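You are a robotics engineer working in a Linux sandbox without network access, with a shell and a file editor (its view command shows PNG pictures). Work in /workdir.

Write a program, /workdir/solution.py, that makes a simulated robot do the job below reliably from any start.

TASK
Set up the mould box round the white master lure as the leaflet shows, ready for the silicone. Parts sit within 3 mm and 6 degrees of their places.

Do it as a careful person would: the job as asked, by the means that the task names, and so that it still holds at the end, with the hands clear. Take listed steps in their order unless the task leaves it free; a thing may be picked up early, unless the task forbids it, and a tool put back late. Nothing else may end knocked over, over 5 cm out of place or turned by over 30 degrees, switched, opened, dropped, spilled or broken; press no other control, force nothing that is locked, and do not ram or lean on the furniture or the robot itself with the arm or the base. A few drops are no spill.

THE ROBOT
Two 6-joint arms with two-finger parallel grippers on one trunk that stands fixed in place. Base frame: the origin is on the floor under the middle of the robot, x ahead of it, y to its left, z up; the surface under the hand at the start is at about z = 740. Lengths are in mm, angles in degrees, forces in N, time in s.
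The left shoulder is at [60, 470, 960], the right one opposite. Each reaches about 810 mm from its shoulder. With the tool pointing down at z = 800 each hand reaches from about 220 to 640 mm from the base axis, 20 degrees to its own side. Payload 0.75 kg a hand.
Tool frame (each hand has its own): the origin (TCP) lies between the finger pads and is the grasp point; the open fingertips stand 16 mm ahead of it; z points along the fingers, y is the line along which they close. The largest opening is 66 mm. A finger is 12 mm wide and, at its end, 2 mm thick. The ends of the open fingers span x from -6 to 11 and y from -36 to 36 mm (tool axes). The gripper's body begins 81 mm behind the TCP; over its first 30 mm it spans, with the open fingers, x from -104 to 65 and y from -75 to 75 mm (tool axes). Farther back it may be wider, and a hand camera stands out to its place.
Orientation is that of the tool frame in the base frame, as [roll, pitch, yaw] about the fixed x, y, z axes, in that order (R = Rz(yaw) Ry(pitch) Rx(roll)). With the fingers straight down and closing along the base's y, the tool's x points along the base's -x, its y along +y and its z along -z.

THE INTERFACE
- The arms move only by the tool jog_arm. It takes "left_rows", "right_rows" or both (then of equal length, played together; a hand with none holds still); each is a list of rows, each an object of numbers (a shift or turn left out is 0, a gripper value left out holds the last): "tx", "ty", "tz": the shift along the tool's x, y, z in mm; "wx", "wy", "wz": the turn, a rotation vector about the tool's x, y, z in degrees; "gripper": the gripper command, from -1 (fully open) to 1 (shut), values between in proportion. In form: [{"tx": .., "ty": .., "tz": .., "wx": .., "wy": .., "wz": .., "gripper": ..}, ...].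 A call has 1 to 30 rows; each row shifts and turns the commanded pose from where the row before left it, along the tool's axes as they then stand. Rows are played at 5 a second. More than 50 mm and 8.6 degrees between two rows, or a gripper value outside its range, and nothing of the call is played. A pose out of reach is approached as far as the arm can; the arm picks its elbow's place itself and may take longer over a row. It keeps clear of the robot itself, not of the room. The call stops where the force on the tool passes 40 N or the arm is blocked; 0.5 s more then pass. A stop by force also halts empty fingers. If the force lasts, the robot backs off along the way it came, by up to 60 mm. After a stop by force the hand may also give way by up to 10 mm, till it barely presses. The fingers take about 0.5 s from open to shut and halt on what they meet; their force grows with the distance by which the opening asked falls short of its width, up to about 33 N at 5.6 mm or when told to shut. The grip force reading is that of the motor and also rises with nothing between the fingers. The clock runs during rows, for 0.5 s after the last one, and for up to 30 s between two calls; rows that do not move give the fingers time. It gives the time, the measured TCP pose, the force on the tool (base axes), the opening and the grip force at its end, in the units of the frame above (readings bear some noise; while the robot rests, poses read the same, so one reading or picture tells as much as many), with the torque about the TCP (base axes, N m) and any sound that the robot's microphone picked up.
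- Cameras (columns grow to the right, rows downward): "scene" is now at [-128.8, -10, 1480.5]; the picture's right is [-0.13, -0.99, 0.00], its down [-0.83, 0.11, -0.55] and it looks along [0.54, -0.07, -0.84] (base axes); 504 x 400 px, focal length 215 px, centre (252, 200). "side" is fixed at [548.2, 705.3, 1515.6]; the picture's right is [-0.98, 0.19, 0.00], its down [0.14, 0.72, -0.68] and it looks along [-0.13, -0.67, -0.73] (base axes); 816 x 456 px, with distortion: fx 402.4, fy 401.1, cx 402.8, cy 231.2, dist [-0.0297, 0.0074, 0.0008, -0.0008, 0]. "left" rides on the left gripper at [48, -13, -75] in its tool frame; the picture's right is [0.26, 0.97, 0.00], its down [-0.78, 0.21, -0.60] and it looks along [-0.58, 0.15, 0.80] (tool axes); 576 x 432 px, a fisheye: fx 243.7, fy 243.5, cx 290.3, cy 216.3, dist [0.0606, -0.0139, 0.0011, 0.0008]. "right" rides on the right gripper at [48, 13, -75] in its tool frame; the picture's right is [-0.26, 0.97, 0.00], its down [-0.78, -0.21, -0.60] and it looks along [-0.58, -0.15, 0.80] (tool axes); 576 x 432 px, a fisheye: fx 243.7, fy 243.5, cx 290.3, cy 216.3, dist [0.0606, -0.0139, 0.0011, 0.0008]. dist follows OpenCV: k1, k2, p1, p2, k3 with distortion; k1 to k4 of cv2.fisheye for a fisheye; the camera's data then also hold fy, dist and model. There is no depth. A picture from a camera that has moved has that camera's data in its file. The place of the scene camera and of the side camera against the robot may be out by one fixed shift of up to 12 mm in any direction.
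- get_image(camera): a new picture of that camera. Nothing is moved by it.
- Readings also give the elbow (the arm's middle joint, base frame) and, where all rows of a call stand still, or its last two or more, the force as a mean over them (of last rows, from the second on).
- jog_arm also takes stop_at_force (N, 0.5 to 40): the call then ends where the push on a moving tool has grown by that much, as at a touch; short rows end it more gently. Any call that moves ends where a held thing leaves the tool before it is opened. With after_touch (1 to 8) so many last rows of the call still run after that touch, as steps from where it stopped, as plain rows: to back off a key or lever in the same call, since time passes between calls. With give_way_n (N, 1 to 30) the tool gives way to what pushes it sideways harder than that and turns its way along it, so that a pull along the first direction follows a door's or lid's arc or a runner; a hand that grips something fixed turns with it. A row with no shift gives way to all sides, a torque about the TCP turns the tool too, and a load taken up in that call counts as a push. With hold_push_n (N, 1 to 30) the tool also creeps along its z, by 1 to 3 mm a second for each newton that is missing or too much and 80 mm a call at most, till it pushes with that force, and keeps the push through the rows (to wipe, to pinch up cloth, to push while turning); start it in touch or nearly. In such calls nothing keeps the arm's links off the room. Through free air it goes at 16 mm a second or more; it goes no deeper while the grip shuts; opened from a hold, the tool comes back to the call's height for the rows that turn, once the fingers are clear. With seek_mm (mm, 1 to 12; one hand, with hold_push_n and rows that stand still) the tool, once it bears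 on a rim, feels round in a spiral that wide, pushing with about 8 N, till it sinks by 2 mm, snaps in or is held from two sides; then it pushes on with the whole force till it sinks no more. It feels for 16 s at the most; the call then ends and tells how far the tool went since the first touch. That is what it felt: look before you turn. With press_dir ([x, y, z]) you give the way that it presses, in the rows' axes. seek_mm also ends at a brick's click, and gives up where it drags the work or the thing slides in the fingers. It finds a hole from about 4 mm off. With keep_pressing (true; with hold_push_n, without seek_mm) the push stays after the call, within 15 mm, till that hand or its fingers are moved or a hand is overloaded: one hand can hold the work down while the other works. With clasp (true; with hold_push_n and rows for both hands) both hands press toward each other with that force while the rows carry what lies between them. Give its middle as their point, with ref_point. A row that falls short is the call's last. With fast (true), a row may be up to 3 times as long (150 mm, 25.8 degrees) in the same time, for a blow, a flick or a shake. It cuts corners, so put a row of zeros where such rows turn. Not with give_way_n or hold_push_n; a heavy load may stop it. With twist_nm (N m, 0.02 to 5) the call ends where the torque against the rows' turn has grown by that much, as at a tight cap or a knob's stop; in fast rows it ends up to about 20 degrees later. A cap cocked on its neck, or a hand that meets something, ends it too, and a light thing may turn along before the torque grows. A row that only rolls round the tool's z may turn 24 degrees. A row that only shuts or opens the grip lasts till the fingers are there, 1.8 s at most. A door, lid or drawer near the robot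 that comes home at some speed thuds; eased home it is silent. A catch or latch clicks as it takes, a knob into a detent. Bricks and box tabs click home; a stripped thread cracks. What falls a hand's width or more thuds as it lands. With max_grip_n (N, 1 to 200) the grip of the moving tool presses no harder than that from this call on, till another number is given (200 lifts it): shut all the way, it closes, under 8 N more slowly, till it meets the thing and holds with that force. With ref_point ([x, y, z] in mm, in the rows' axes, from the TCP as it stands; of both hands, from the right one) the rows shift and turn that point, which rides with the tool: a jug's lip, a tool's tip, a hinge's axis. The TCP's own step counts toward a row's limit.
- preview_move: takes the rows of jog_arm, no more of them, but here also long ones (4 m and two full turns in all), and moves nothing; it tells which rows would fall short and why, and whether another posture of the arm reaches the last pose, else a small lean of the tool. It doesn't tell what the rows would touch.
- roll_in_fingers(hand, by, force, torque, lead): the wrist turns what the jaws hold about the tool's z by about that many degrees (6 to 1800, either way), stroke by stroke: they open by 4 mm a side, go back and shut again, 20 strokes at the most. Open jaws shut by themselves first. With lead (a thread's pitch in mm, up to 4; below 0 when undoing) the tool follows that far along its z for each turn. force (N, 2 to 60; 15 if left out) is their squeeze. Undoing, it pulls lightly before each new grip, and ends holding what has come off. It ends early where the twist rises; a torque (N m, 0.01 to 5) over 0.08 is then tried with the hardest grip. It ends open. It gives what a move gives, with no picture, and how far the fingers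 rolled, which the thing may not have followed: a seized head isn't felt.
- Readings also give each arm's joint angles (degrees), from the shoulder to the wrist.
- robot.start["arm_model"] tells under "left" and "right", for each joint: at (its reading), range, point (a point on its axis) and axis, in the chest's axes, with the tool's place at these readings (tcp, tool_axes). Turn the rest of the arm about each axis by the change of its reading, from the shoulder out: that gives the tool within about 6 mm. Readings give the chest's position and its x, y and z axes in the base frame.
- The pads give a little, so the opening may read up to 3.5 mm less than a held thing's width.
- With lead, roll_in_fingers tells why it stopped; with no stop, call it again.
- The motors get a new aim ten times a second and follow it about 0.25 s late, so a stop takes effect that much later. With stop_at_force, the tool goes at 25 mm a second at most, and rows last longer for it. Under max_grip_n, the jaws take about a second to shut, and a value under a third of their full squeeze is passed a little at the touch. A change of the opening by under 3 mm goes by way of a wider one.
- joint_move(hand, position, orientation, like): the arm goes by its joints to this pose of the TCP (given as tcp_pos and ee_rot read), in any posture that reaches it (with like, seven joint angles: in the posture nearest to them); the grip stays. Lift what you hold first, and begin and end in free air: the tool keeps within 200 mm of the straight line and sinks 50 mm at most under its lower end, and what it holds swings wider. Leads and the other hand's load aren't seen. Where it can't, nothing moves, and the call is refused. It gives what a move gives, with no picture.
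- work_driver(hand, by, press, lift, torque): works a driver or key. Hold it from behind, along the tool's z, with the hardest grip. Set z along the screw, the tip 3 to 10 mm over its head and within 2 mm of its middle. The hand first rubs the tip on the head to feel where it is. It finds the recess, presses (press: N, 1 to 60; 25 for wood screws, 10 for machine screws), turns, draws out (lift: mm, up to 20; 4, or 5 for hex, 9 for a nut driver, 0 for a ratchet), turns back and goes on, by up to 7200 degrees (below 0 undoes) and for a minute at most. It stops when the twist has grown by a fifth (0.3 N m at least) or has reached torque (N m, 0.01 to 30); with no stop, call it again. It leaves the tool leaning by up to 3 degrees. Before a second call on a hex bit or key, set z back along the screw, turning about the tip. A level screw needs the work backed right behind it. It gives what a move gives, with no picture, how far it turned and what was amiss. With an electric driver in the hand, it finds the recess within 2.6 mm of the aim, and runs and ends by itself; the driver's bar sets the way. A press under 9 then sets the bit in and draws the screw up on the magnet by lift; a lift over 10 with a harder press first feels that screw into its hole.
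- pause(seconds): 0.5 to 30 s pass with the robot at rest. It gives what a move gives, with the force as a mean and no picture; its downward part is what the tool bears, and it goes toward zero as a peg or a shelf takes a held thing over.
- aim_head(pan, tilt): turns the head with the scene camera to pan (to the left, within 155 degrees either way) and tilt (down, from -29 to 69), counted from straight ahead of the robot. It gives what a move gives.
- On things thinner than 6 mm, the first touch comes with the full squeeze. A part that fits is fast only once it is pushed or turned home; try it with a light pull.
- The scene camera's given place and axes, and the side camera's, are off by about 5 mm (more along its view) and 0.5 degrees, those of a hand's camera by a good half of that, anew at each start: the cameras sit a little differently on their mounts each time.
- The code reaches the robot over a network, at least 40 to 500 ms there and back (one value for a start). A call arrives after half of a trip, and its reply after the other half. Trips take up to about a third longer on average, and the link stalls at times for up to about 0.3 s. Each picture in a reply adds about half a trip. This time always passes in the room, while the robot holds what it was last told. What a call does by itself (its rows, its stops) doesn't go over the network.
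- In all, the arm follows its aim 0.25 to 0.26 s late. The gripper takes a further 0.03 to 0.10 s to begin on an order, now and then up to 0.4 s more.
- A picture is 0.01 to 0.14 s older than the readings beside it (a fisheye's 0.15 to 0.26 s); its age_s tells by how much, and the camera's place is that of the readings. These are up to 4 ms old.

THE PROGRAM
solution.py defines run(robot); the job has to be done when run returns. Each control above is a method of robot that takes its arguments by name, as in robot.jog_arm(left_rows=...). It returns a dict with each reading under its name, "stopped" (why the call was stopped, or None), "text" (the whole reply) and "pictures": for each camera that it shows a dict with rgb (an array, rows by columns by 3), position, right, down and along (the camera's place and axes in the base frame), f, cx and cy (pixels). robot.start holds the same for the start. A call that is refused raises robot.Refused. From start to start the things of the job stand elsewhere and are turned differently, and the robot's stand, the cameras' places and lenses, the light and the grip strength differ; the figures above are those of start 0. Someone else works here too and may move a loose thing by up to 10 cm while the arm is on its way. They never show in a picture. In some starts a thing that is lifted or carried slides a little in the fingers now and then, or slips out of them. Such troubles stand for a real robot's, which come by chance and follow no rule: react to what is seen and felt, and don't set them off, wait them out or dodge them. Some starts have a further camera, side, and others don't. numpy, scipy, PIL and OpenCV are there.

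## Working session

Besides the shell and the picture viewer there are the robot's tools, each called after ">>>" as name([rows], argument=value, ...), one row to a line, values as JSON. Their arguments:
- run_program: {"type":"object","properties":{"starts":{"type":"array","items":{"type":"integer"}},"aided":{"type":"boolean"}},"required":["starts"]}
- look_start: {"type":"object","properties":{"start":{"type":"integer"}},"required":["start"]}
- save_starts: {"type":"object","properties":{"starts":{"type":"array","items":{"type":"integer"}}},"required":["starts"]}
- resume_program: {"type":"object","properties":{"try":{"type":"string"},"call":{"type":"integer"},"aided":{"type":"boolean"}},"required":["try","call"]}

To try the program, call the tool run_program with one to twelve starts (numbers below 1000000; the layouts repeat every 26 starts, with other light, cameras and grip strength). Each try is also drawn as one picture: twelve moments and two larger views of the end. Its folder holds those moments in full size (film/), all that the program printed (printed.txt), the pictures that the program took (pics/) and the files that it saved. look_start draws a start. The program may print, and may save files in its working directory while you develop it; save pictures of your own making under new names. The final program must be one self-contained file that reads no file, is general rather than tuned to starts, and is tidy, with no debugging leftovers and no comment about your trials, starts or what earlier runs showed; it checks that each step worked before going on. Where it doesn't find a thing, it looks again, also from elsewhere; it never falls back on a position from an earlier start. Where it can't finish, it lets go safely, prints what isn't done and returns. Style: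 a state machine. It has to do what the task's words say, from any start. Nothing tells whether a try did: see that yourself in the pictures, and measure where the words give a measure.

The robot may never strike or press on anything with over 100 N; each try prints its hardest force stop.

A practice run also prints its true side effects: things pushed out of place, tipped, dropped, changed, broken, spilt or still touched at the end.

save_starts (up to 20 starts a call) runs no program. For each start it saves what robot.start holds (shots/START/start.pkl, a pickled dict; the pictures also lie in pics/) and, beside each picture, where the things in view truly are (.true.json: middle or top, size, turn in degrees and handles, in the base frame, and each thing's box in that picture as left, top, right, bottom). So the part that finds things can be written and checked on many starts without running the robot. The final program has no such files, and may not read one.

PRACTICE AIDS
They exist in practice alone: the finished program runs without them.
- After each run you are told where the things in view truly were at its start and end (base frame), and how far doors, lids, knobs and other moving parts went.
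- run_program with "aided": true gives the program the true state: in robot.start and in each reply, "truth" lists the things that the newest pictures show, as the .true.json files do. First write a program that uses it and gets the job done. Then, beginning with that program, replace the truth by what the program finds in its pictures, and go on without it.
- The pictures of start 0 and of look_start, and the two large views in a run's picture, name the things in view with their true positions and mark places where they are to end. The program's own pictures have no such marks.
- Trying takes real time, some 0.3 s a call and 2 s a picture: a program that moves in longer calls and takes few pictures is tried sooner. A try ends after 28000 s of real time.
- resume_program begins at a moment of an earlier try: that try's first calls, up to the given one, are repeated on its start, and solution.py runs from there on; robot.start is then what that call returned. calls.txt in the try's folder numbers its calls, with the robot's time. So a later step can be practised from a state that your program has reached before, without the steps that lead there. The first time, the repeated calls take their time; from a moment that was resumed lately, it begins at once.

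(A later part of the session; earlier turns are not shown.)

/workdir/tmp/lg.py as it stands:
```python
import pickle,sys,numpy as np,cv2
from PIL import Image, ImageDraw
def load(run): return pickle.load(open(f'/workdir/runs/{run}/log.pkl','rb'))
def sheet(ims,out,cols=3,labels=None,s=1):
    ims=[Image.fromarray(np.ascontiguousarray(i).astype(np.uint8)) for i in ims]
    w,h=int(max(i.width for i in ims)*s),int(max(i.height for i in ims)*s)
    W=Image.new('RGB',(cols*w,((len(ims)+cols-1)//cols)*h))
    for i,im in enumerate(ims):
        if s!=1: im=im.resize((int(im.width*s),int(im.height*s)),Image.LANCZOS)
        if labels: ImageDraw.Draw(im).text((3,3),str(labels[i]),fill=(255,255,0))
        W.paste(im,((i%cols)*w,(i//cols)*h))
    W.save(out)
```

```bash
cd /workdir && cat parts/60_planner.py parts/90_dev.py
```

```text
# ---------------------------------------------------------------- planning

CRUISE = 835.
EXTRA_LEG = 5.
Stop = collections.namedtuple('Stop', 'arm pose grip width opening')


def posture_costs(arm, tools, width, floor, rise):
    """What speaks against each tool pose, apart from the things round it."""
    low = np.array([(x, s * (width / 2 + y), z, r) for s in (1, -1) for x, y, z, r in (
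        (-1.2, 2, 16, 0), (9, 2, 16, 0), (17.5, 30, -51, 10), (-27, 9, -57, 0))] + [(50, 0, -88, 18), (-88, 0, -108, 18)])
    above = (tools[..., 2, :3] @ low[:, :3].T + tools[..., 2, 3:] - low[:, 3]).min(-1) - floor
    lean = np.degrees(np.arccos(np.clip(-tools[..., 2, 2], -1, 1)))
    awkward = np.maximum(strain(arm.joints_for(tools)), strain(arm.joints_for(shift(0, 0, rise) @ tools), 5))
    return np.where(above > -.6, awkward + (lean / 40) ** 2, np.inf)


def elbow_room(obstacles, arm, tool, width, margins):
    """The best opening with which to come down to, or go up from, a grip, and the cost of its tightness."""
    way = [shift(0, 0, z) @ tool for z in (0, 6, 14, 28, RISE)]
    body = obstacles.from_body(arm.hand, way[::2])
    if body < 3:
        return width, np.inf
    closed, options = obstacles.from_fingers(way[:1], width), []
    for margin in margins:
        opening = min(FULLY_OPEN, width + margin)
        room = min(closed, obstacles.from_fingers(way, opening))
        options.append(((max(4 - room, 0) / 2.2) ** 2 + (margins[0] - margin) / 8 if room > -.7 else np.inf, opening))
        if room >= min(4, closed):
            break
    cost, opening = min(options)
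    return opening, cost + (max(14 - body, 0) / 7) ** 2


class Station:
    """Poses at which a part may be taken or left, with the cost of each arm, symmetry and grip there."""

    def __init__(self, kind, poses, arms, obstacles, margins, held=None, skews=None):
        self.kind, self.poses, self.arms, self.obstacles, self.margins = kind, np.array(poses), arms, obstacles, margins
        self.grips, self.widths = (kind.grips, kind.widths) if held is None else (held[0][None], np.array([held[1]]))
        self.skews = np.radians(np.abs(skews or np.zeros(len(poses))))
        holds = kind.symmetries[:, None] @ self.grips
        self.costs = np.zeros((len(arms), len(poses), *holds.shape[:2]), np.float32)
        for first in range(0, len(poses), 40):
            some = self.poses[first:first + 40]
            floors = (some[:, 2, :3] @ kind.cloud.T + some[:, 2, 3:]).min(1)[:, None, None]
            for a, arm in enumerate(arms):
                self.costs[a, first:first + 40] = posture_costs(arm, some[:, None, None] @ holds, self.widths.min(), floors, kind.rise)
        self.costs += 9 * self.skews[:, None, None]
        self.best, self.stops = self.costs.min(2), {}

    def stop(self, a, k, g):
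        """The stop for these choices; None if it had yet to be checked for room, which may have changed its cost."""
        s = self.costs[a, k, :, g].argmin()
        if (a, k, s, g) in self.stops:
            return self.stops[a, k, s, g]
        T, skew = self.poses[k] @ self.kind.symmetries[s], self.skews[k]
        width = self.widths[g] / np.cos(skew) + 10 * np.tan(skew)
        opening, cost = elbow_room(self.obstacles, self.arms[a], T @ self.grips[g], width, self.margins)
        self.stops[a, k, s, g] = Stop(self.arms[a], T, self.grips[g], self.widths[g], opening)
        self.costs[a, k, s, g] += cost if opening > width + 3 else np.inf
        self.best[a, k, g] = self.costs[a, k, :, g].min()
        return None

    def cheapest(self):
        while self.best.size and np.isfinite(self.best.min()):
            found = self.stop(*np.unravel_index(self.best.argmin(), self.best.shape))
            if found:
                return found
        return None


TAKING, LEAVING = (16, 10, 6), (10, 7, 4.5)


def taking_station(scene, arms, part):
    skews = part.kind.skews if part.kind.name != 'post' or abs(part.pose[2, 2]) < .5 else part.kind.skews[:3]
    poses = [nudge(part.pose, np.r_[0, 0, 0, 0, 0, skew]) for skew in skews]
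    return Station(part.kind, poses, arms, Obstacles(scene.things([part])), TAKING, skews=skews)


def free_spots(scene, part, count=1200):
    """Poses in which the part can stand upright on bare, level ground."""
    kind, ground = part.kind, Obstacles(scene.things([part]))
    low = kind.cloud[:, 2].min()
    foot = np.vstack([kind.cloud[:, :2] + 14 * unit(kind.cloud[:, :2]), kind.cloud[::3, :2], kind.cloud[::3, :2] / 2, (0, 0)])
    xy = np.r_[RNG.uniform((260, -200), (600, 200), (3 * count, 2)), RNG.uniform((260, -520), (660, 460), (2 * count, 2))]
    spots = np.array([pose(rz(RNG.uniform(0, 360)), (x, y, 0)) for x, y in RNG.permutation(xy)])
    points = (foot @ spots[:, :2, :2].transpose(0, 2, 1) + spots[:, None, :2, 3]).reshape(-1, 2)
    floors = ground.floor(points).reshape(len(spots), -1)
    level = (np.ptp(floors, axis=1) < .5) & np.isin(floors[:, 0].round(), (TABLE, BOARD))
    spots[:, 2, 3] = floors[:, 0] - low
    return spots[level][:max(150, 2 * count * 105 // (len(kind.symmetries) * len(kind.grips)))]


def cheapest_chain(start, seat, spots=None):
    """The cost and the stops of the best way to the seat, by up to two spots where the part is set down between."""
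    grip_costs = start.kind.grip_costs
    while True:
        held, rested = [start.best.min(1) + grip_costs], []
        for _ in range(2 if spots and len(spots.poses) else 0):
            rested.append((held[-1][:, None] + spots.best).min((0, 2)) + EXTRA_LEG)
            held.append((rested[-1][:, None] + spots.best).min(1) + grip_costs)
        totals = np.array(held) + seat.best.min(1)
        if not np.isfinite(totals.min()):
            return np.inf, []
        legs, a, g = np.unravel_index(totals.argmin(), totals.shape)
        chain = [(seat, a, seat.best[a, :, g].argmin(), g)]
        for leg in reversed(range(legs)):
            k = (rested[leg] + spots.best[a, :, g]).argmin()
            chain.append((spots, a, k, g))
            a, g = np.unravel_index((held[leg] + spots.best[:, k]).argmin(), held[leg].shape)
            chain.append((spots, a, k, g))
        chain.append((start, a, start.best[a, :, g].argmin(), g))
        stops = [station.stop(a, k, g) for station, a, k, g in reversed(chain)]
        if all(stops):
            return totals.min(), stops


def plan(scene, arms, parts, places):
    """Shares out the parts among the places; gives part, place and stops for the one to do first."""
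    starts = [taking_station(scene, arms, part) for part in parts]
    around = Obstacles(scene.things(parts if len(parts) == 1 else ()))
    seats = [Station(place.kind, scene.seats(place), arms, around, LEAVING) for place in places]
    chains = [[cheapest_chain(start, seat) for seat in seats] for start in starts]
    costs = np.array([[min(cost, 2 * EXTRA_LEG + 4) for cost, _ in row] for row in chains])
    for i, j in sorted(zip(*linear_sum_assignment(costs)), key=lambda pair: -costs[pair]):
        cost, stops = chains[i][j]
        if cost > EXTRA_LEG + 1:
            spots = Station(parts[i].kind, free_spots(scene, parts[i]), arms, starts[i].obstacles, TAKING[:2])
            cost, stops = cheapest_chain(starts[i], seats[j], spots)
        if stops:
            return parts[i], places[j], stops, cost
    return None


def carried_points(arm):
    tips = [TIP + (x, y, 0) for x in (-5, 5) for y in (-35, 35)]
    return np.vstack([tips, apply(arm.hold, arm.part.kind.cloud)]) if arm.part else np.array(tips)


def raised(arm, q, height):
    """The posture straight above q in which all that the hand carries is at least so high."""
    T = arm.tool_at(q)
    lift = height - apply(T, carried_points(arm))[:, 2].min()
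    if lift < 3:
        return q
    q = arm.joints_for(shift(0, 0, lift) @ T)
    stretch = max(24 - q[2], 0)
    return np.clip(q + stretch * np.array([0, -.5, 1, 0, -.5, 0]), (-170, -90, 0, -170, 14, -172), (170, 90, 160, 170, 112, 172))


def way_room(obstacles, arm, postures):
    """The least distance from anything that the hand keeps on its way through the postures."""
    tools = [arm.tool_at(a + (b - a) * share) for a, b in zip(postures, postures[1:])
             for share in np.linspace(0, 1, 2 + int(np.abs(b - a).max() / 2.5))]
    carried = obstacles.distance(np.vstack([apply(T, carried_points(arm)) for T in tools])).min()
    return min(carried, obstacles.from_fingers(tools, arm.opening), obstacles.from_body(arm.hand, tools))


def route(scene, arm, goal):
    """Joint waypoints that lead over everything to the goal."""
    obstacles, ways = Obstacles(scene.things([arm.part])), []
    ends = min(way_room(obstacles, arm, [q, q]) for q in (arm.joints, goal))
    far = norm(arm.tool_at(goal)[:3, 3] - arm.tool[:3, 3]) > 40 or np.abs(goal - arm.joints).max() > 12
    for detour, height in itertools.product((0, .5, 1), (0, CRUISE, CRUISE + 40, CRUISE + 90)[int(far):]):
        first, last = raised(arm, arm.joints, height), raised(arm, goal, height)
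        middle = raised(arm, (first + last) / 2 * (1 - detour) + detour * np.r_[(first + last)[0] / 2, arm.home[1:3], (first + last)[3:] / 2], height)
        way = [first, *[middle] * (detour > 0), last, last, goal]
        room = way_room(obstacles, arm, [arm.joints] + way)
        crossing = way_room(obstacles, arm, way[:-1])
        if room > min(8, ends - 1.5) and crossing > (18 if far else min(8, ends - 1.5)):
            return way
        ways.append((min(room + 8, crossing), way))
    room, way = max(ways, key=lambda option: option[0])
    if room < 4:
        raise Setback('there is no clear way for the arm')
    return way


def viewpoint(scene, arms, points, distances, but=()):
    """The arm and posture that show the most of the points, from the nearest."""
    options = []
    for arm in arms:
        leans = RNG.normal(size=(500, 2)) * 20
        R = Rotation.from_rotvec(np.c_[leans, np.zeros(500)], degrees=True) * Rotation.from_rotvec(RNG.uniform(-180, 180, (500, 1)) * Z, degrees=True)
        tools = np.tile(np.eye(4), (500, 1, 1))
        tools[:, :3, :3] = R.as_matrix() @ DOWN
        ahead = np.c_[np.full(500, 30), np.zeros(500), RNG.uniform(*distances, 500) - 75]
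        tools[:, :3, 3] = RNG.choice(points, 500) - np.einsum('nij,nj->ni', tools[:, :3, :3], ahead)
        costs = strain(arm.joints_for(tools))
        options += [(arm, tools[i], costs[i]) for i in np.flatnonzero(costs < 2)[:120]]

    def gain(option, blockers=()):
        arm, tool, cost = option
        view = arm.imagine(tool)
        near = np.minimum(1.2 * distances[0] / norm(points - view.eye, axis=1), 1) ** 2
        return (view.sees(points, blockers, 2) * near).sum() / (1 + .15 * cost)

    obstacles = Obstacles(scene.things())
    clear = (o for o in sorted(options, key=gain, reverse=True)
             if min(obstacles.from_fingers([o[1]], FULLY_OPEN), obstacles.from_body(o[0].hand, [o[1]])) > 20)
    best = max(itertools.islice(clear, 12), key=lambda o: gain(o, scene.things(but)), default=None)
    return best and best[:2]




# ================================================================ DEV ONLY
import pickle, time, os, sys, traceback
np.set_printoptions(suppress=True, linewidth=220, precision=1, floatmode='fixed')
DEV = dict(limit=1500, skip=())
_LOG, _EV, _S = open('log.txt', 'w', buffering=1), [], dict(clock=0, truth=[], calls=0, pics=0, job=None, t0=time.time())
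_NAMES = {'parting bed': 'bed', 'master lure': 'lure', 'sprue wedge': 'wedge', 'brass key peg': 'peg', 'grooved corner post': 'post',
          'long mould wall': 'long wall', 'short mould wall': 'short wall', 'mould plate': 'plate'}
_SH = {id(k.shape): n for n, k in KINDS.items()} | {id(s): n for n, s in LANDMARKS.items()} | {id(ROOM): 'room', id(LEAFLET): 'leaflet'}
def _note(*a): print('%6.1f c%d' % (_S['clock'], _S['calls']), *a, file=_LOG)
class _Stop(Exception): pass
class _Proxy:
    def __init__(s, r): s.r, s.start, s.Refused = r, r.start, r.Refused
    def __getattr__(s, n):
        def call(**k):
            if _S['clock'] > DEV['limit']: raise _Stop()
            r = getattr(s.r, n)(**k); _S['calls'] += 1; _S['clock'] = r.get('clock', _S['clock']); _S['truth'] = r.get('truth') or _S['truth']
            if n == 'get_image': _S['pics'] += 1
            if r.get('stopped') or 'seek_mm' in k or 'short by' in r['text'] or 'heard' in r['text'] or 'sound' in r['text']:
                _note('   !', n, r.get('stopped'), ' / '.join(l for l in r['text'].split('\n') if not l.startswith(('left_', 'right_', 'chest', 'head', 'clock', 'truth')))[:420])
            _EV.append(('call', _S['calls'], n, {a: b for a, b in k.items() if 'rows' not in a}, {a: b for a, b in r.items() if a not in ('pictures', 'text', 'truth')}))
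            return r
        return call
def _true(name, T):
    c = [t for t in _S['truth'] if _NAMES.get(t['name']) == name]
    return min(c, key=lambda t: norm(T[:3, 3] - t['centre'])) if c else None
def _rel(name, T):
    """truth of a part against its seat, in the true plate's frame"""
    t, p, P = _true(name, T), _true('plate', T), _S['job'].scene.fixtures['plate'][1]
    if not t or not p: return 'T?'
    return 'TRUE %s t%d' % (np.array(t['centre']) - p['centre'] - (T[:3, 3] - P[:3, 3]), t['tilt'])
_look = Arm.look
def _look2(s):
    v = _look(s); v.n = _S['pics']; v.call = _S['calls']
    _EV.append(('view', v.n, s.hand, v.joints, v.opening, v.pose.copy(), s.mount, s.tint, cv2.imencode('.jpg', v.rgb, [1, 96])[1], (v.focal, v.centre, v.dist), _S['truth'])); return v
Arm.look = _look2
_locate = locate
def locate(shape, T, views, spread, blockers=(), tries=1):
    m = _locate(shape, T, views, spread, blockers, tries)
    if len(views) == 1 and hasattr(views[0], 'n'): _EV.append(('match', views[0].n, _SH.get(id(shape)), T, m.pose, m.score, m.count, views[0].pose.copy(), spread)); _S['m', _SH.get(id(shape))] = m
    return m
def _wrap(name, after):
    f = getattr(Job, name)
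    def g(s, *a, **k):
        _S['job'] = s
        try: r = f(s, *a, **k)
        except Setback as e:
            if name.upper() in State.__members__: _note(name.upper(), 'SETBACK', e, 'p%d' % _S['pics'])
            raise
        after(s, r); return r
    setattr(Job, name, g)
def _sc(n): m = _S.get(('m', n)); return '%.2f/%d' % (m.score, m.count) if m else '-'
def _survey(s, r):
    _note('SURVEY', 'p%d' % _S['pics'], len(s.calibration.sightings), 'sightings', s.calibration.values[:30], 'real %.0f' % (time.time() - _S['t0']), os.cpu_count())
    for n, (_, T) in s.scene.fixtures.items(): _note('  ', n, T[:3, 3], '%.1f' % heading(T[:, 0]))
    _note('  ', *['%s %s t%.0f;' % (p.kind.name, p.pose[:3, 3].round().astype(int), angle(p.pose[:3, 2], Z)) for p in s.scene.parts])
    _EV.append(('scene', {n: T for n, (_, T) in s.scene.fixtures.items()}, [(p.kind.name, p.pose) for p in s.scene.parts], s.calibration.values))
    s.scene.steps = [st for st in s.scene.steps if st[0].kind.name not in DEV['skip']]
def _choose(s, r):
    if r is State.APPROACH: _note('CHOOSE', s.part.kind.name, s.part.pose[:3, 3], '->', s.place.poses[0][:2, 3], *['%s tilt%.0f o%.0f%s' % (x.arm.hand[0], angle((x.pose @ x.grip)[:3, 2], -Z) * np.sign(-(x.pose @ x.grip)[2, 0]), x.opening, apply(x.grip, TIP).round().astype(int)) for x in s.stops])
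def _hold(s): return gap(shift(TIP), s.arm.hold @ s.stops[0].grip @ shift(TIP))
def _approach(s, r):
    t = _true(s.part.kind.name, s.part.pose); _note('APPROACH', r.name, 'p%d' % _S['pics'], _sc(s.part.kind.name), s.part.pose[:3, 3], t and t['centre'])
_wrap('survey', _survey); _wrap('choose', _choose); _wrap('approach', _approach)
_wrap('check_hold', lambda s, r: _S.__setitem__('hold', 'hold %s %s o%.1f' % (_hold(s), _sc(s.part.kind.name), s.arm.opening)))
_wrap('grasp', lambda s, r: _note('GRASP', 'p%d' % _S['pics'], _S['hold'], 'F', s.arm.reply[s.arm.hand + '_grasp_force']))
_wrap('hover', lambda s, r: _note('    hover', -s.offset(s.drift @ s.stops[1].pose)))
_wrap('sink', lambda s, r: _note('    sink ', -s.offset(s.drift @ s.stops[1].pose), 'F', s.arm.reply[s.arm.hand + '_wrist_force']))
_wrap('observe_seat', lambda s, r: _note('  obs p%d' % _S['pics'], -s.offset(s.drift @ s.stops[1].pose), _sc('plate'), _S['hold'], _rel(s.part.kind.name, s.stops[1].pose)))
for _n in ('search', 'carry', 'seat', 'set_down', 'recover', 'finish'): _wrap(_n, lambda s, r, n=_n: n in ('carry', 'seat') or _note(n.upper(), r and r.name, 'p%d' % _S['pics']))
_wrap('check', lambda s, r: _note('CHECK', 'p%d' % _S['pics'], _sc(s.part.kind.name), -misfit(s.part.kind, s.part.pose, s.stops[1].pose), _rel(s.part.kind.name, s.stops[1].pose)))
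def run(robot):
    try: Job(_Proxy(robot)).run()
    except _Stop: _note('TIME UP')
    except Exception: _note(traceback.format_exc()); print(traceback.format_exc()[-150:])
    finally:
        pickle.dump(_EV, open('ev.pkl', 'wb')); j = _S['job']
        print('placed', sum(p.part is not None for p in j.scene.places), 'clock', _S['clock'], 'real %.0f cpu %.0f' % (time.time() - _S['t0'], time.process_time()), 'pics', _S['pics'])
```

```bash
cd /workdir && cat parts/70_job.py
```

```text
# ---------------------------------------------------------------- the job

State = enum.Enum('State', 'SURVEY CHOOSE SEARCH APPROACH GRASP CARRY SEAT SET_DOWN CHECK RECOVER FINISH DONE')
FIRST_LOOKS = ((300, 470, 960, 0, -5), (500, 460, 940, 0, 5), (540, 300, 950, 0, 15), (470, 150, 940, 10, 10),
               (330, 170, 950, 10, -5), (390, 320, 940, 0, -5))
COUNTS = collections.Counter(place.kind.name for places in places_in_order() for place in places)
MOST_STATES, MOST_SETBACKS, MOST_TAPS = 600, 20, 14


def misfit(kind, T, seat):
    """The shift, and the turn about its middle, that bring a part to the nearest form of its seat."""
    if kind.name == 'peg':
        return np.r_[seat[:3, 3] - T[:3, 3], rotvec(turn_onto(T[:3, 2], seat[:3, 2]))]
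    turn = min((rotvec((seat @ S)[:3, :3] @ T[:3, :3].T) for S in kind.symmetries), key=norm)
    return np.r_[seat[:3, 3] - T[:3, 3], turn]


def sideways(kind, T, off):
    """How far a step moves the underside of a part sideways, at the most."""
    foot = kind.cloud @ T[:3, :3].T
    foot = foot[foot[:, 2] < foot[:, 2].min() + 5]
    return norm((off[:3] + np.cross(np.radians(off[3:]), foot))[:, :2], axis=1).max()


def coverage(scene, views, points):
    """How well each point has been seen: 1 for each clear view from near by."""
    things = scene.things()
    return sum((view.sees(points, things) * np.minimum(300 / norm(points - view.eye, axis=1), 1) ** 4 for view in views), np.zeros(len(points)))


class Job:
    def __init__(self, robot):
        self.robot, self.scene = robot, Scene()
        self.arms = [Arm(robot, hand) for hand in HANDS]
        self.arm, self.part, self.place, self.stops = self.arms[0], None, None, []
        self.drift, self.setbacks, self.wanted, self.lost = np.eye(4), 0, None, {}

    def run(self):
        state = State.SURVEY
        for count in itertools.count():
            try:
                state = getattr(self, state.name.lower())()
            except (Setback, self.robot.Refused) as trouble:
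                print(f'{state.name}: {trouble}')
                self.setbacks += 1
                state = State.DONE if state is State.FINISH else State.RECOVER
            if state is State.DONE:
                return
            if count > MOST_STATES or self.setbacks > MOST_SETBACKS:
                state = State.FINISH

    # ---- moving and looking

    def travel(self, arm, tool, opening=None):
        for other in self.arms:
            if other is not arm:
                self.park(other)
        if not arm.follow(route(self.scene, arm, arm.joints_for(tool)), opening=opening):
            raise Setback('the arm was stopped on its way')

    def park(self, arm):
        if np.abs(arm.joints - arm.home).max() > 5:
            arm.follow(route(self.scene, arm, arm.home), rest=0)

    def slide(self, tool, **options):
        if not self.arm.slide(tool, **options):
            raise Setback('the hand was stopped')

    def look_at(self, points, distances, arms=None, but=()):
        found = viewpoint(self.scene, arms or self.arms, points, distances, but)
        if not found:
            raise Setback('there is no place to look from')
        self.travel(*found, FULLY_OPEN)
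        return found[0].look()

    def table_points(self):
        """Points a little above whatever is on the table."""
        points = apply(self.scene.fixtures['room'][1], list(itertools.product(range(15, 500, 35), range(80, 1170, 35), [22])))
        around = Obstacles(self.scene.things())
        plate = self.scene.fixtures['plate']
        points[:, 2] += (Obstacles([plate]).floor(points) > 0) * 32
        return points[around.distance(points) > 8]

    def sight_all(self, views):
        def share(pair):
            view, name = pair
            T = self.calibration.pose_of(name)
            seen = Edges(view.arm.place_view(view), LANDMARKS[name], T, most=2000).count / len(LANDMARKS[name].creases)
            return seen / norm(view.eye - T[:3, 3]) * (2 if name == 'plate' else 1) * (seen > .2)

        pairs = sorted(filter(share, itertools.product(views, LANDMARKS)), key=share, reverse=True)
        for _ in range(2):
            walls = [(KINDS[kind].shape, self.calibration.pose_of('walls board') @ T) for kind, T in RACK]
            pairs = [(view, name) for view, name in pairs if not self.calibration.sight(view, name, LANDMARKS[name], walls)]
        self.scene.fixtures.update({name: (shape, self.calibration.pose_of(name)) for name, shape in LANDMARKS.items()})

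    def around(self, but):
        """The things near the plate, where the working arm sees them."""
        return [(shape, self.drift @ T) for shape, T in self.scene.things(['room', *but])]

    def anchor(self, view):
        """Finds the plate in a view; the drift then leads from the scene to where this arm sees it."""
        plate, arm = self.scene.fixtures['plate'][1], view.arm
        blockers = self.around(['plate', arm.part]) + ([(arm.part.kind.shape, view.tool @ arm.hold)] if arm.part else [])
        for scale, tries in ((1, 1), (3, 3)):
            T = self.drift @ plate
            match = locate(PLATE, T, [view], upright_spread(T, scale * np.array([2.5, 2.5, 1.5, .5, .5, .7])), blockers, tries)
            if match.score > .55 and match.count > 50:
                self.drift = match.pose @ inv(plate)
                return True
        return False

    def holding(self):
        return self.arm.part and self.arm.opening > max(self.stops[0].width - 8, 1.5)

    def check_hold(self, view):
        """Measures how the part lies in the fingers."""
        arm = self.arm
        if not self.holding():
            raise Setback('the part is no longer in the fingers')
        T, blockers = view.tool @ arm.hold, self.around([arm.part])
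        firm, slid = (locate(arm.part.kind.shape, T, [view], spread_about(T, view.tool @ shift(TIP), sigmas), blockers, 2)
                      for sigmas in ((.6, .3, .6, .4, .7, .6), (4, .5, 5, 2, 10, 4)))
        match = slid if slid.score - firm.score > max(.08, 5 / (firm.count + 1)) else firm
        if match.score > .3:
            arm.hold = inv(view.tool) @ match.pose

    def forget(self, part):
        self.lost[part.kind] = part.pose[:3, 3]
        self.scene.parts.remove(part)

    # ---- seating

    def observe_seat(self):
        view = self.arm.look()
        self.check_hold(view)
        return self.anchor(view)

    def offset(self, T):
        """The step that would bring the held part to the pose."""
        return misfit(self.part.kind, self.arm.tool @ self.arm.hold, T)

    def tool_for(self, T, height):
        """The tool pose that holds the part so high over the pose."""
        return nudge(self.arm.tool @ self.arm.hold, self.offset(shift(0, 0, height) @ T)) @ inv(self.arm.hold)

    def hover(self, T, height):
        for _ in range(3):
            if not self.arm.poise(self.tool_for(T, height)):
                raise Setback('the hand was stopped')
            off = self.offset(shift(0, 0, height) @ T)
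            if sideways(self.part.kind, T, off) < .9 and abs(off[2]) < 2:
                break

    def sink(self, T, start):
        """Lowers the part lightly toward the pose, rim by rim; returns the height at which it is held up."""
        kind = self.part.kind
        levels = sorted([rim - 4 for rim in kind.rims] + [36, 18] * ('wall' in kind.name) + [-2], reverse=True)
        for level in (level for level in levels if level < start):
            clear = self.place.outward(self.drift @ self.scene.fixtures['plate'][1]) * 1.2 * ('wall' in kind.name and 0 < level < 20)
            self.slide(self.tool_for(shift(clear) @ T, level), free=False)
            height = -self.offset(T)[2]
            if height > level + 2.3 or level < -1:
                break
        return height

    def let_go(self):
        arm = self.arm
        arm.grip(self.stops[1].opening)
        arm.part = None
        self.slide(shift(0, 0, RISE) @ arm.tool)

    # ---- the states

    def survey(self):
        views = []
        for arm in self.arms:
            arm.settle(arm.home)
        for arm in self.arms:
            own, side = [], HANDS[arm.hand]
            for x, y, z, yaw, lean in FIRST_LOOKS:
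                arm.follow([inverse(arm.hand, pose(rz(side * yaw) @ ry(-lean) @ DOWN, (x, -side * y, z)))])
                own.append(arm.look())
            arm.follow([arm.home], rest=0)
            calibrate_mount(arm, own)
            arm.tint = table_tint([arm.place_view(view) for view in own])
            views += own
        self.calibration = Calibration(self.arms, rough_landmarks(views))
        self.sight_all(views)
        find_surroundings(self.scene, [view.arm.place_view(view) for view in views])
        self.scene.parts = [Part(kind, self.scene.fixtures['walls board'][1] @ T) for kind, T in RACK]
        for arm in self.arms:
            for _ in range(2):
                views.append(self.look_at(apply(self.scene.fixtures['plate'][1], PLATE.creases[::8, :3]), (200, 280), [arm], ['plate']))
                self.sight_all(views[-1:])
        points = self.table_points()
        for _ in range(6):
            unseen = points[coverage(self.scene, views, points) < .8]
            if len(unseen) < 6:
                break
            views.append(self.look_at(unseen, (220, 280)))
            self.sight_all(views[-1:])
        views = [view.arm.place_view(view) for view in views]
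        self.scene.parts = [Part(kind, self.scene.fixtures['walls board'][1] @ T) for kind, T in RACK]
        for name in ('bed', 'lure', 'wedge', 'peg', 'post'):
            self.scene.parts += [Part(name, match.pose) for match in find_parts(self.scene, KINDS[name], views, COUNTS[name])]
        return State.CHOOSE

    def choose(self):
        for places in self.scene.steps:
            places = [place for place in places if not place.part]
            if places:
                break
        else:
            return State.FINISH
        self.wanted = places[0].kind
        parts = [part for part in self.scene.parts if part.kind is self.wanted and not part.place]
        if not parts:
            return State.SEARCH
        found = plan(self.scene, self.arms, parts, places)
        if not found:
            self.forget(parts[0])
            raise Setback(f'no way was found to move the {self.wanted.name}')
        self.part, self.place, self.stops, _ = found
        self.arm, self.drift = self.stops[0].arm, np.eye(4)
        return State.APPROACH

    def search(self):
        kind, views, points = self.wanted, [], self.table_points()
        missing = COUNTS[kind.name] - sum(part.kind is kind for part in self.scene.parts)
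        near = norm(points - self.lost.get(kind, np.inf), axis=1) < 140
        for region, looks in [(points[near], 3)] * int(near.any()) + [(points, 4)] * 3:
            for _ in range(looks):
                seen = coverage(self.scene, views, region)
                views.append(self.look_at(region[seen <= max(.5, np.percentile(seen, 25))], (200, 280)))
            found = find_parts(self.scene, kind, views, missing, (False, True))
            if found:
                self.scene.parts += [Part(kind.name, match.pose) for match in found]
                return State.CHOOSE
        self.setbacks += 6
        raise Setback(f'a {kind.name} was not found')

    def approach(self):
        arm, part, stop = self.arm, self.part, self.stops[0]
        self.travel(arm, shift(0, 0, RISE) @ stop.pose @ stop.grip, stop.opening)
        match = refit(self.scene, part, [arm.look()], 3.5)
        if match.score < .4:
            self.forget(part)
            print(f'The {part.kind.name} is not where it was.')
            return State.SEARCH
        moved = misfit(part.kind, part.pose, match.pose)
        self.stops[0] = stop._replace(pose=nudge(part.pose, moved) @ inv(part.pose) @ stop.pose)
        part.pose = nudge(part.pose, moved)
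        return State.GRASP if norm(moved[:3]) < 6 and norm(moved[3:]) < 12 else State.CHOOSE

    def grasp(self):
        arm, part, stop = self.arm, self.part, self.stops[0]
        tool = stop.pose @ stop.grip
        for height in (30, 16, 5, 0):
            self.slide(shift(0, 0, height) @ tool, free=height > 5)
        view = arm.look()
        match = locate(part.kind.shape, part.pose, [view], upright_spread(part.pose, (1.5, 1.5, .5, .5, .5, 1)), self.scene.things([part]))
        seen = (match.pose if match.score > .4 else part.pose) @ inv(part.pose) @ stop.pose
        arm.grip(0)
        if not max(stop.width - 6, 1.5) < arm.opening < stop.width + 5:
            raise Setback(f'the {part.kind.name} was not gripped')
        off = gap(shift(TIP), inv(arm.tool) @ seen @ stop.grip @ shift(TIP)) * (1, 0, 1, 0, 1, 0)
        arm.part, arm.hold = part, shift(TIP) @ step(off) @ shift(-TIP) @ inv(stop.grip)
        self.slide(shift(0, 0, RISE) @ arm.tool)
        self.check_hold(arm.look())
        return State.CARRY

    def carry(self):
        arm, part = self.arm, self.part
        around, held = Obstacles(self.scene.things([part])), (inv(arm.hold), self.stops[0].width)
        seating = bool(self.place) and len(self.stops) == 2
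        poses = self.scene.seats(self.place) if seating else [self.stops[1].pose]
        stop = self.place and Station(part.kind, poses, [arm], around, LEAVING, held).cheapest()
        if not stop:
            seating, stop = False, Station(part.kind, free_spots(self.scene, part), [arm], around, LEAVING, held).cheapest()
        if not stop:
            raise Setback(f'there is nowhere to put the {part.kind.name}')
        self.stops[1] = stop
        self.travel(arm, shift(0, 0, part.kind.rise if seating else RISE) @ stop.pose @ stop.grip)
        return State.SEAT if seating else State.SET_DOWN

    def seat(self):
        kind, seat = self.part.kind, self.stops[1].pose
        self.observe_seat()
        height = kind.rims[0]
        self.slide(self.tool_for(self.drift @ seat, height + 7))
        self.observe_seat()
        for tap in range(MOST_TAPS):
            target = shift(rz(137 * tap) @ X * .12 * tap * (tap > 2)) @ self.drift @ seat
            self.hover(target, height + 3)
            height = self.sink(target, height)
            if height < kind.rims[-1] / 2 and kind.name != 'bed':
                break
            self.observe_seat()
            off = self.offset(self.drift @ seat)
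            if kind.name == 'bed' and -off[2] < 1.7 and sideways(kind, seat, off) < 1:
                break
            height = kind.rims[0] if tap % 4 == 3 else min([rim for rim in kind.rims if rim > height - 3] or kind.rims[:1])
        else:
            self.place = None
            raise Setback(f'the {kind.name} would not go into its place')
        self.part.pose = seat
        self.let_go()
        return State.CHECK

    def set_down(self):
        arm, spot = self.arm, self.stops[1].pose
        self.check_hold(arm.look())
        for height in (16, 5, -2):
            self.slide(self.tool_for(spot, height), free=height > 5)
        self.part.pose, self.place = shift(-self.offset(spot)[:2], 0) @ spot, None
        self.let_go()
        return State.CHECK

    def check(self):
        part, place, view = self.part, self.place, self.arm.look()
        if not place:
            match = refit(self.scene, part, [view], 3)
            if match.score < .4:
                self.forget(part)
                raise Setback(f'the {part.kind.name} did not stay where it was set down')
            part.pose = match.pose
            return State.CHOOSE
        self.anchor(view)
        view.pose = inv(self.drift) @ view.pose
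        match = locate(part.kind.shape, part.pose, [view], upright_spread(part.pose, (1.5, 1.5, 1, 1.5, 1.5, 1.5)), self.scene.things([part]), tries=2)
        off = misfit(part.kind, match.pose, part.pose)
        if match.score < .35:
            self.forget(part)
            raise Setback(f'the {part.kind.name} did not stay in its place')
        if norm(off[:3]) > 3 or norm(off[3:]) > 6 or part.kind.name == 'bed' and sideways(part.kind, part.pose, off) + abs(off[2]) > 1.6:
            part.pose = match.pose
            raise Setback(f'the {part.kind.name} does not sit right')
        if part.kind.name == 'bed':
            part.pose = nudge(part.pose, -off * (1, 1, 0, 0, 0, 1))
        part.place, place.part = place, part
        return State.CHOOSE

    def recover(self):
        arm = self.arm
        if 'room' not in self.scene.fixtures:
            return State.SURVEY
        if arm.part and not self.holding():
            arm.part.pose = arm.tool @ arm.hold
            self.forget(arm.part)
            arm.part = None
        if not arm.part:
            arm.grip(min(FULLY_OPEN, arm.opening + 8))
        arm.follow([raised(arm, arm.joints, CRUISE)])
        arm.settle(arm.joints)
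        return State.CARRY if arm.part else State.CHOOSE

    def finish(self):
        for arm in self.arms:
            self.park(arm)
        for place in self.scene.places:
            if not place.part:
                print(f'Not done: a {place.kind.name} is not in its place.')
        return State.DONE


def run(robot):
    Job(robot).run()
```

```bash
cd /workdir && ls runs/ && ls runs/012_start0 && cat runs/012_start0/log.txt | cut -c1-220 | head -90; cat tmp/ev.py tmp/lib.py
```

```text
003_start0
004_start0
004_start6
005_start1
005_start10
005_start11
005_start14
005_start16
005_start18
005_start2
005_start20
005_start22
005_start3
005_start4
005_start5
006_start0
006_start1
006_start10
006_start14
006_start3
006_start5
007_start0
008_start0
008_start3
009_start0
009_start5
010_start0
010_start5
010_start8
011_start0
011_start5
011_start8
012_start0
012_start1
012_start2
012_start5
012_start8
calls.txt
ev.pkl
film
film.png
log.txt
pics
printed.txt
solution.py
  67.6 c40 SURVEY p17 28 sightings [-1.1  0.1 -0.1  2.3  0.5  1.0  0.0  0.3  1.0 -0.1 -0.1  0.0  0.5  0.3 -0.1 -0.2  0.8  0.1  0.7 -0.7 -0.9 -0.0 -0.2  1.3  0.0 -0.7 -0.0 -0.7 -0.1 -0.8] real 136 2
  67.6 c40    plate [435.7 -86.9 751.2] 149.6
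  67.6 c40    parts board [453.4 267.9 749.0] 0.2
  67.6 c40    walls board [ 468.1 -403.2  749.0] 7.4
  67.6 c40    room [ 249.4 -646.7  740.0] 0.1
  67.6 c40    leaflet [705.0 -82.1 740.0] 7.8
  67.6 c40    short wall [ 446 -351  777] t0; short wall [ 460 -460  777] t0; long wall [ 518 -397  777] t0; long wall [ 582 -388  777] t0; bed [428 195 757] t1; lure [660 264 749] t3; wedge [520 438 749] t0; peg [614 -1
  67.6 c40 CHOOSE bed [428.1 194.8 756.7] -> [0.0 0.0] l tilt-25 o66[ 0  0 -1] l tilt-25 o66[ 0  0 -1]
  99.3 c43 APPROACH GRASP p18 0.95/371 [428.1 194.4 756.4] [428.0, 194.0, 757.0]
 108.1 c51 GRASP p20 hold [-0.4  0.1 -1.5  0.2  0.1  0.1] 0.94/301 o57.6 F 33.0
 115.1 c53   obs p21 [-2.1  3.6 38.7  0.8  0.5 -0.2] 1.00/100 hold [-0.3  0.0 -1.8  0.2  0.2  0.1] 0.93/301 o57.6 TRUE [-4.0  5.0 38.0] t1
 117.1 c55   obs p22 [ 1.4  0.2  9.0  0.4  0.6 -0.2] 1.00/130 hold [ 0.2  0.0 -2.0  0.0 -0.3  0.1] 0.91/301 o57.6 TRUE [-1.0  1.0  9.0] t1
 122.9 c58     hover [-0.5  0.2  6.1  0.1 -0.1  0.2]
 124.1 c59     sink  [ 1.1 -1.6  3.7 -0.4 -0.1  0.3] F [-5.4, 8.8, 3.8]
 124.1 c60   obs p23 [ 0.9 -2.0  3.8 -0.4  0.1  0.3] 1.00/140 hold [ 0.1  0.1 -2.0 -0.1 -0.5 -0.0] 0.94/303 o57.6 TRUE [-1.0 -1.0  3.0] t0
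 130.0 c63     hover [-0.5  1.1  6.4 -0.1 -0.0  0.1]
 131.2 c64     sink  [ 1.0 -0.7  1.9 -0.1 -0.2  0.1] F [-3.6, 7.0, 4.4]
 131.2 c65   obs p24 [ 1.1 -0.7  1.9  0.4  0.9 -0.0] 1.00/140 hold [ 0.2  0.0 -2.0 -0.2 -1.7 -0.0] 0.91/304 o57.6 TRUE [-1.0  0.0  2.0] t1
 133.4 c66     hover [-0.5  0.2  3.5 -0.2 -0.1  0.1]
 134.6 c67     sink  [-0.1 -2.3  3.5 -0.4  0.0  0.2] F [-9.7, 17.0, 3.9]
 134.6 c68   obs p25 [-0.0 -2.3  3.5 -0.3  0.6  0.2] 1.00/141 hold [ 0.2  0.1 -1.9 -0.3 -2.2 -0.1] 0.93/306 o57.6 TRUE [-2.0 -1.0  3.0] t0
 136.8 c69     hover [-0.2  0.3  6.7  0.1  0.1 -0.0]
 137.8 c70     sink  [-0.3 -0.5  3.7 -0.1  0.0 -0.2] F [-3.8, 4.9, 5.0]
 137.8 c71   obs p26 [-0.4 -0.4  3.9 -0.1  0.4 -0.2] 0.99/132 hold [ 0.2  0.0 -2.0 -0.4 -2.6 -0.1] 0.93/307 o57.6 TRUE [-3.0  1.0  3.0] t0
 140.1 c72     hover [-0.7  0.2  6.3  0.1  0.1 -0.1]
 141.1 c73     sink  [-0.2 -0.4  3.9 -0.1 -0.0 -0.0] F [-6.8, 12.8, 5.1]
 141.1 c74   obs p27 [ 0.2 -0.5  3.8 -0.0  0.3 -0.0] 1.00/134 hold [ 0.2  0.1 -2.0 -0.5 -2.9 -0.2] 0.92/306 o57.6 TRUE [-2.0  1.0  3.0] t0
 146.8 c77     hover [-0.5 -1.3  7.7 -0.5 -0.2 -0.0]
 147.8 c78     sink  [ 0.3 -2.3  3.7 -0.4 -0.1 -0.1] F [-8.6, 13.5, 5.8]
 147.8 c79   obs p28 [-0.2 -2.1  3.8 -0.4  0.4 -0.0] 1.00/141 hold [ 0.1  0.1 -2.0 -0.6 -3.3 -0.3] 0.91/306 o57.6 TRUE [-2.0 -1.0  3.0] t0
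 153.6 c82     hover [-0.0  0.4  7.0 -0.2 -0.1 -0.2]
 154.6 c83     sink  [ 1.2 -1.3  3.7 -0.4 -0.3 -0.2] F [-8.6, 16.7, 3.7]
 154.6 c84   obs p29 [ 1.1 -1.4  3.7 -0.1  0.3 -0.3] 1.00/142 hold [ 0.1  0.1 -2.0 -0.7 -4.0 -0.3] 0.94/309 o57.6 TRUE [-1.0  0.0  3.0] t0
 160.4 c87     hover [-2.0 -1.0  4.7  0.2  0.2  0.2]
 161.6 c88     sink  [-0.6 -2.7  3.6 -0.5 -0.3  0.2] F [-0.6, -2.9, 6.3]
 161.6 c89   obs p30 [-0.6 -2.8  3.7 -0.2  0.4  0.2] 1.00/135 hold [ 0.1  0.0 -2.1 -0.7 -4.7 -0.3] 0.88/310 o57.6 TRUE [-3.0 -2.0  3.0] t0
 166.9 c92     hover [2.4 1.2 6.6 0.1 0.1 0.1]
 168.1 c93     sink  [ 2.4 -1.0  2.4 -0.3 -0.3 -0.0] F [-5.8, 12.7, 8.3]
 168.1 c94   obs p31 [ 2.7 -1.2  2.2 -0.5 -0.4  0.0] 0.98/143 hold [ 0.2  0.1 -2.0 -0.8 -4.5 -0.5] 0.92/310 o57.6 TRUE [ 0.0 -1.0  2.0] t1
 173.8 c97     hover [-2.6  0.2  7.2  0.2  0.0  0.0]
 174.8 c98     sink  [-1.0 -2.0  3.8 -0.5 -0.3 -0.2] F [-3.9, 7.3, 5.6]
 174.8 c99   obs p32 [-0.0 -3.4  3.7 -0.3  0.4 -0.0] 0.99/128 hold [ 0.2  0.1 -1.9 -0.9 -5.2 -0.5] 0.85/312 o57.6 TRUE [-3.0 -3.0  3.0] t0
 180.5 c102     hover [-1.3  0.4  4.7  0.3  0.1 -0.0]
 181.5 c103     sink  [ 1.5 -4.3  5.1 -1.1 -0.5 -0.1] F [-0.2, 0.9, 4.7]
 181.5 c104   obs p33 [ 1.3 -4.3  5.2 -0.9 -0.4 -0.0] 1.00/130 hold [ 0.2  0.0 -2.0 -0.9 -5.4 -0.6] 0.87/310 o57.6 TRUE [-1.0 -4.0  5.0] t1
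 187.2 c107     hover [-0.0  1.3  4.5  0.3 -0.0 -0.0]
 188.4 c108     sink  [ 1.3 -0.6  4.0 -0.3 -0.4 -0.1] F [-2.5, 2.7, 4.9]
 188.4 c109   obs p34 [ 1.1 -0.4  3.7  0.0  0.2 -0.2] 1.00/145 hold [ 0.1  0.1 -2.0 -0.9 -6.1 -0.5] 0.92/316 o57.6 TRUE [-1.0  0.0  3.0] t0
 194.2 c112     hover [-1.2  1.0  5.5  0.1  0.0  0.0]
 195.2 c113     sink  [-0.5 -2.3  3.6 -0.3 -0.2 -0.0] F [-7.6, 13.9, 4.9]
 195.2 c114   obs p35 [-0.5 -2.5  4.0 -0.2  0.2  0.1] 0.99/147 hold [ 0.2  0.0 -2.0 -0.9 -6.5 -0.6] 0.91/318 o57.6 TRUE [-3.0 -2.0  3.0] t0
 199.1 c116     hover [ 1.2 -1.1  4.7 -0.1  0.0  0.1]
 200.3 c117     sink  [ 1.4 -1.8  3.9 -0.3 -0.2 -0.0] F [-0.4, 0.2, 6.1]
 200.3 c118   obs p36 [ 1.4 -2.1  3.7 -0.0  0.2 -0.0] 0.97/143 hold [ 0.1  0.1 -2.0 -0.9 -7.0 -0.6] 0.90/320 o57.6 TRUE [-1.0 -1.0  3.0] t0
 200.3 c118 SEAT SETBACK the bed would not go into its place p36
 203.2 c120 RECOVER CARRY p36
 221.7 c128 SET_DOWN CHECK p37
 221.7 c129 CHECK p38 0.98/371 [ 0.1 -0.1 -0.5 -0.1 -0.1 -0.0] TRUE [ 3.0 -2.1  0.2] t0
 221.7 c129 CHOOSE bed [438.8 246.0 756.5] -> [0.0 0.0] l tilt-25 o66[ 0  0 -1] l tilt-25 o66[ 0  0 -1]
 223.8 c131 APPROACH GRASP p39 0.98/371 [438.4 246.1 756.7] [439.0, 245.0, 757.0]
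 232.6 c139 GRASP p41 hold [ 0.3  0.1 -0.4 -0.0  0.1 -0.2] 0.93/298 o57.6 F 32.7
 242.6 c142   obs p42 [-0.3 -0.3 41.5  0.5  0.5 -0.3] 1.00/104 hold [ 0.4  0.0 -0.7 -0.1  0.2 -0.3] 0.94/299 o57.6 TRUE [-2.0  0.0 40.0] t1
 244.3 c144   obs p43 [-0.3  2.2  5.4  0.5  1.0  0.2] 1.00/127 hold [ 0.8  0.0 -0.8 -0.4 -0.3 -0.4] 0.90/299 o57.6 TRUE [-2.0  3.0  5.0] t1
 246.4 c145     hover [ 0.1 -0.2  4.9 -0.2 -0.3 -0.0]
 247.6 c146     sink  [ 0.4 -2.3  4.1 -0.4 -0.1 -0.1] F [-1.8, 1.9, 2.9]
 247.6 c147   obs p44 [ 0.4 -2.3  3.9 -0.4  0.2 -0.1] 1.00/136 hold [ 0.8  0.1 -0.7 -0.5 -0.5 -0.4] 0.93/300 o57.6 TRUE [-2.0 -1.0  4.0] t0
 253.3 c150     hover [-0.0  0.2  4.5 -0.0  0.3  0.1]
 254.3 c151     sink  [ 0.8 -0.3  2.4 -0.1  0.1 -0.0] F [-1.3, 1.9, 4.3]
 254.3 c152   obs p45 [ 0.6 -0.4  2.7  0.2  0.8  0.0] 1.00/134 hold [ 0.8  0.0 -0.8 -0.6 -1.4 -0.5] 0.91/301 o57.6 TRUE [-2.0  1.0  2.0] t1
 260.0 c155     hover [0.9 1.1 3.9 0.2 0.0 0.0]
 261.0 c156     sink  [ 1.6 -1.2  3.7 -0.3 -0.2 -0.2] F [-8.4, 15.2, 5.6]
 261.0 c157   obs p46 [ 1.5 -0.9  3.7 -0.1  0.4 -0.2] 0.99/139 hold [ 0.8  0.1 -0.8 -0.7 -1.9 -0.5] 0.92/302 o57.6 TRUE [-1.0  0.0  3.0] t0
 266.7 c160     hover [ 0.8 -2.3  5.2  0.0  0.0 -0.1]
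 267.9 c161     sink  [ 1.3 -4.0  5.2 -0.7 -0.4 -0.1] F [9.6, -19.0, -5.9]
 267.9 c162   obs p47 [ 1.6 -4.0  5.2 -0.6 -0.3 -0.0] 1.00/132 hold [ 0.9 -0.0 -0.8 -0.7 -2.1 -0.5] 0.88/303 o57.6 TRUE [-1.0 -3.0  4.0] t1
 273.8 c165     hover [-0.6 -0.9  7.9 -0.1 -0.2 -0.0]
 275.0 c166     sink  [ 0.2 -1.5  4.5 -0.5 -0.3  0.3] F [-6.5, 12.3, 4.1]
 275.0 c167   obs p48 [ 0.1 -1.6  4.3 -0.5  0.0  0.3] 1.00/139 hold [ 0.7  0.1 -0.8 -0.7 -2.4 -0.6] 0.93/305 o57.6 TRUE [-2.0 -1.0  4.0] t1
 278.9 c169     hover [ 0.5 -0.6  5.2 -0.2 -0.1  0.2]
 280.1 c170     sink  [ 1.4 -2.2  4.2 -0.3 -0.2 -0.0] F [-4.2, 8.3, 4.9]
 280.1 c171   obs p49 [ 1.4 -2.4  4.1 -0.2 -0.0 -0.1] 0.99/143 hold [ 0.8  0.1 -0.7 -0.8 -2.6 -0.6] 0.93/304 o57.6 TRUE [-1.0 -1.0  4.0] t1
 282.3 c172     hover [-0.2  0.3  5.4  0.1 -0.1  0.1]
 283.4 c173     sink  [ 0.5 -0.1  2.6 -0.2 -0.1  0.0] F [1.1, -1.0, 4.4]
 283.4 c174   obs p50 [0.6 0.1 2.9 0.3 0.8 0.1] 1.00/140 hold [ 0.7  0.1 -0.7 -0.8 -3.8 -0.6] 0.90/305 o57.6 TRUE [-2.0  1.0  2.0] t1
 289.3 c177     hover [ 0.4  0.7  5.9  0.0  0.0 -0.0]
 290.3 c178     sink  [ 1.3 -0.5  2.6 -0.1 -0.1  0.1] F [-6.5, 15.5, 3.9]
 290.3 c179   obs p51 [ 1.2 -0.5  2.3  0.5  1.0  0.1] 0.99/143 hold [ 0.6  0.1 -0.7 -0.9 -5.0 -0.7] 0.92/310 o57.6 TRUE [-1.0  0.0  2.0] t1
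 293.9 c181     hover [ 1.2 -0.1  6.0 -0.1  0.1  0.2]
 295.1 c182     sink  [ 2.0 -0.8  2.9 -0.4 -0.4  0.1] F [-1.0, 1.9, 3.4]
 295.1 c183   obs p52 [ 2.0 -0.7  3.3  0.3  0.7  0.2] 1.00/146 hold [ 0.5  0.1 -0.7 -0.8 -6.2 -0.7] 0.90/317 o57.6 TRUE [0.0 0.0 2.0] t1
"""usage: ev.py RUN p1 p2 ... [z=zoom r=radius]  -> tmp/a.png : logged views with the fits drawn"""
import sys; sys.path.insert(0,'/workdir/tmp')
from lib import *
class FakeArm:
    def __init__(s,hand,mount,tint): s.hand,s.mount,s.tint=hand,mount,tint
    def place_view(s,v): return v
SH={n:k.shape for n,k in KINDS.items()}|LANDMARKS|{'room':ROOM,'leaflet':LEAFLET}
def events(run): return pickle.load(open(f'/workdir/runs/{run}/ev.pkl','rb'))
def mkview(e):
    _,n,hand,joints,opening,P,mount,tint,jpg,(f,c,d),truth=e
    v=View(dict(rgb=cv2.imdecode(jpg,1),f=f[0],fy=f[1],cx=c[0],cy=c[1],model='fisheye',dist=d,right=P[:3,0],down=P[:3,1],along=P[:3,2],position=P[:3,3]))
    v.arm,v.joints,v.opening,v.mount,v.n,v.truth=FakeArm(hand,mount,tint),joints,opening,mount,n,truth
    return v
def views_of(ev): return {e[1]:e for e in ev if e[0]=='view'}
def show(spec,out='/workdir/tmp/a.png',r=None,cols=3,plain=False,size=480):
    ims,labs=[],[]
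    for run,ns in spec:
        ev=events(run); V=views_of(ev)
        for n in ns:
            if n not in V: continue
            v=mkview(V[n]); last={}
            for e in ev:
                if e[0]=='match' and e[1]==n and e[2]: last[e[2]]=e
            items=[] if plain else [(SH[k],v.pose@inv(e[7])@e[4]) for k,e in last.items()]
            if r: ims.append(zoom(v,items,apply(v.tool,TIP),r,size))
            else:
                im=None
                for i,it in enumerate(items): im=draw(v,[it],1,im,[(255,0,255),(0,255,255),(0,255,0),(255,255,0)][i%4])
                ims.append(im if im is not None else draw(v,[],1))
            labs.append(f'{run} p{n} {v.arm.hand} '+' '.join('%s %.2f/%d'%(k,e[5],e[6]) for k,e in last.items()))
    sheet(ims,out,cols,labs)
if __name__=='__main__':
    spec,kw=[],{}
    for a in sys.argv[1:]:
        if '=' in a: k,x=a.split('='); kw[k]=eval(x)
        elif 'start' in a: spec.append((a,[]))
        else: spec[-1][1].append(int(a))
    show(spec,**kw)
import glob,os,sys,pickle,time
sys.path.insert(0,'/workdir/tmp')
for _f in sorted(glob.glob('/workdir/parts/[0-8]*.py')): exec(compile(open(_f).read(),_f,'exec'))
from lg import load,sheet
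np.set_printoptions(suppress=True,linewidth=200,precision=2)
def reading(r,h): return pose(Rotation.from_euler('xyz', r[h + '_ee_rot'], degrees=True).as_matrix(), r[h + '_tcp_pos'])
def draw(v,items,z=2,im=None,col=(255,0,255),blockers=(),gam=.8):
    if im is None: im=cv2.resize((255*(v.rgb/255.)**gam).astype(np.uint8),None,fx=z,fy=z,interpolation=cv2.INTER_CUBIC)
    for shape,T in items:
        for p in Edges(v,shape,T,blockers,3000).pixels: cv2.circle(im,tuple(np.round(((p+.5)*z-.5)*16).astype(int)),10,col,-1,cv2.LINE_AA,4)
    return im
def crop(im,uv,r,z):
    M=np.array([[z,0,(r-uv[0])*z],[0,z,(r-uv[1])*z]],float); return cv2.warpAffine(im,M,(int(2*r*z),int(2*r*z)),flags=cv2.INTER_CUBIC)
def zoom(v,items,at,r,size=340,blockers=(),gam=.8):
    uv=v.project(np.array(at,float)); z=size/2/r; im=crop((255*(v.rgb/255.)**gam).astype(np.uint8),uv,r,z)
    for k,(shape,T) in enumerate(items):
        for p in Edges(v,shape,T,blockers,3000).pixels: cv2.circle(im,tuple(np.round((p-uv+r)*z*16).astype(int)),10,[(255,0,255),(0,255,255),(0,255,0),(255,255,0)][k%4],-1,cv2.LINE_AA,4)
    return im
```

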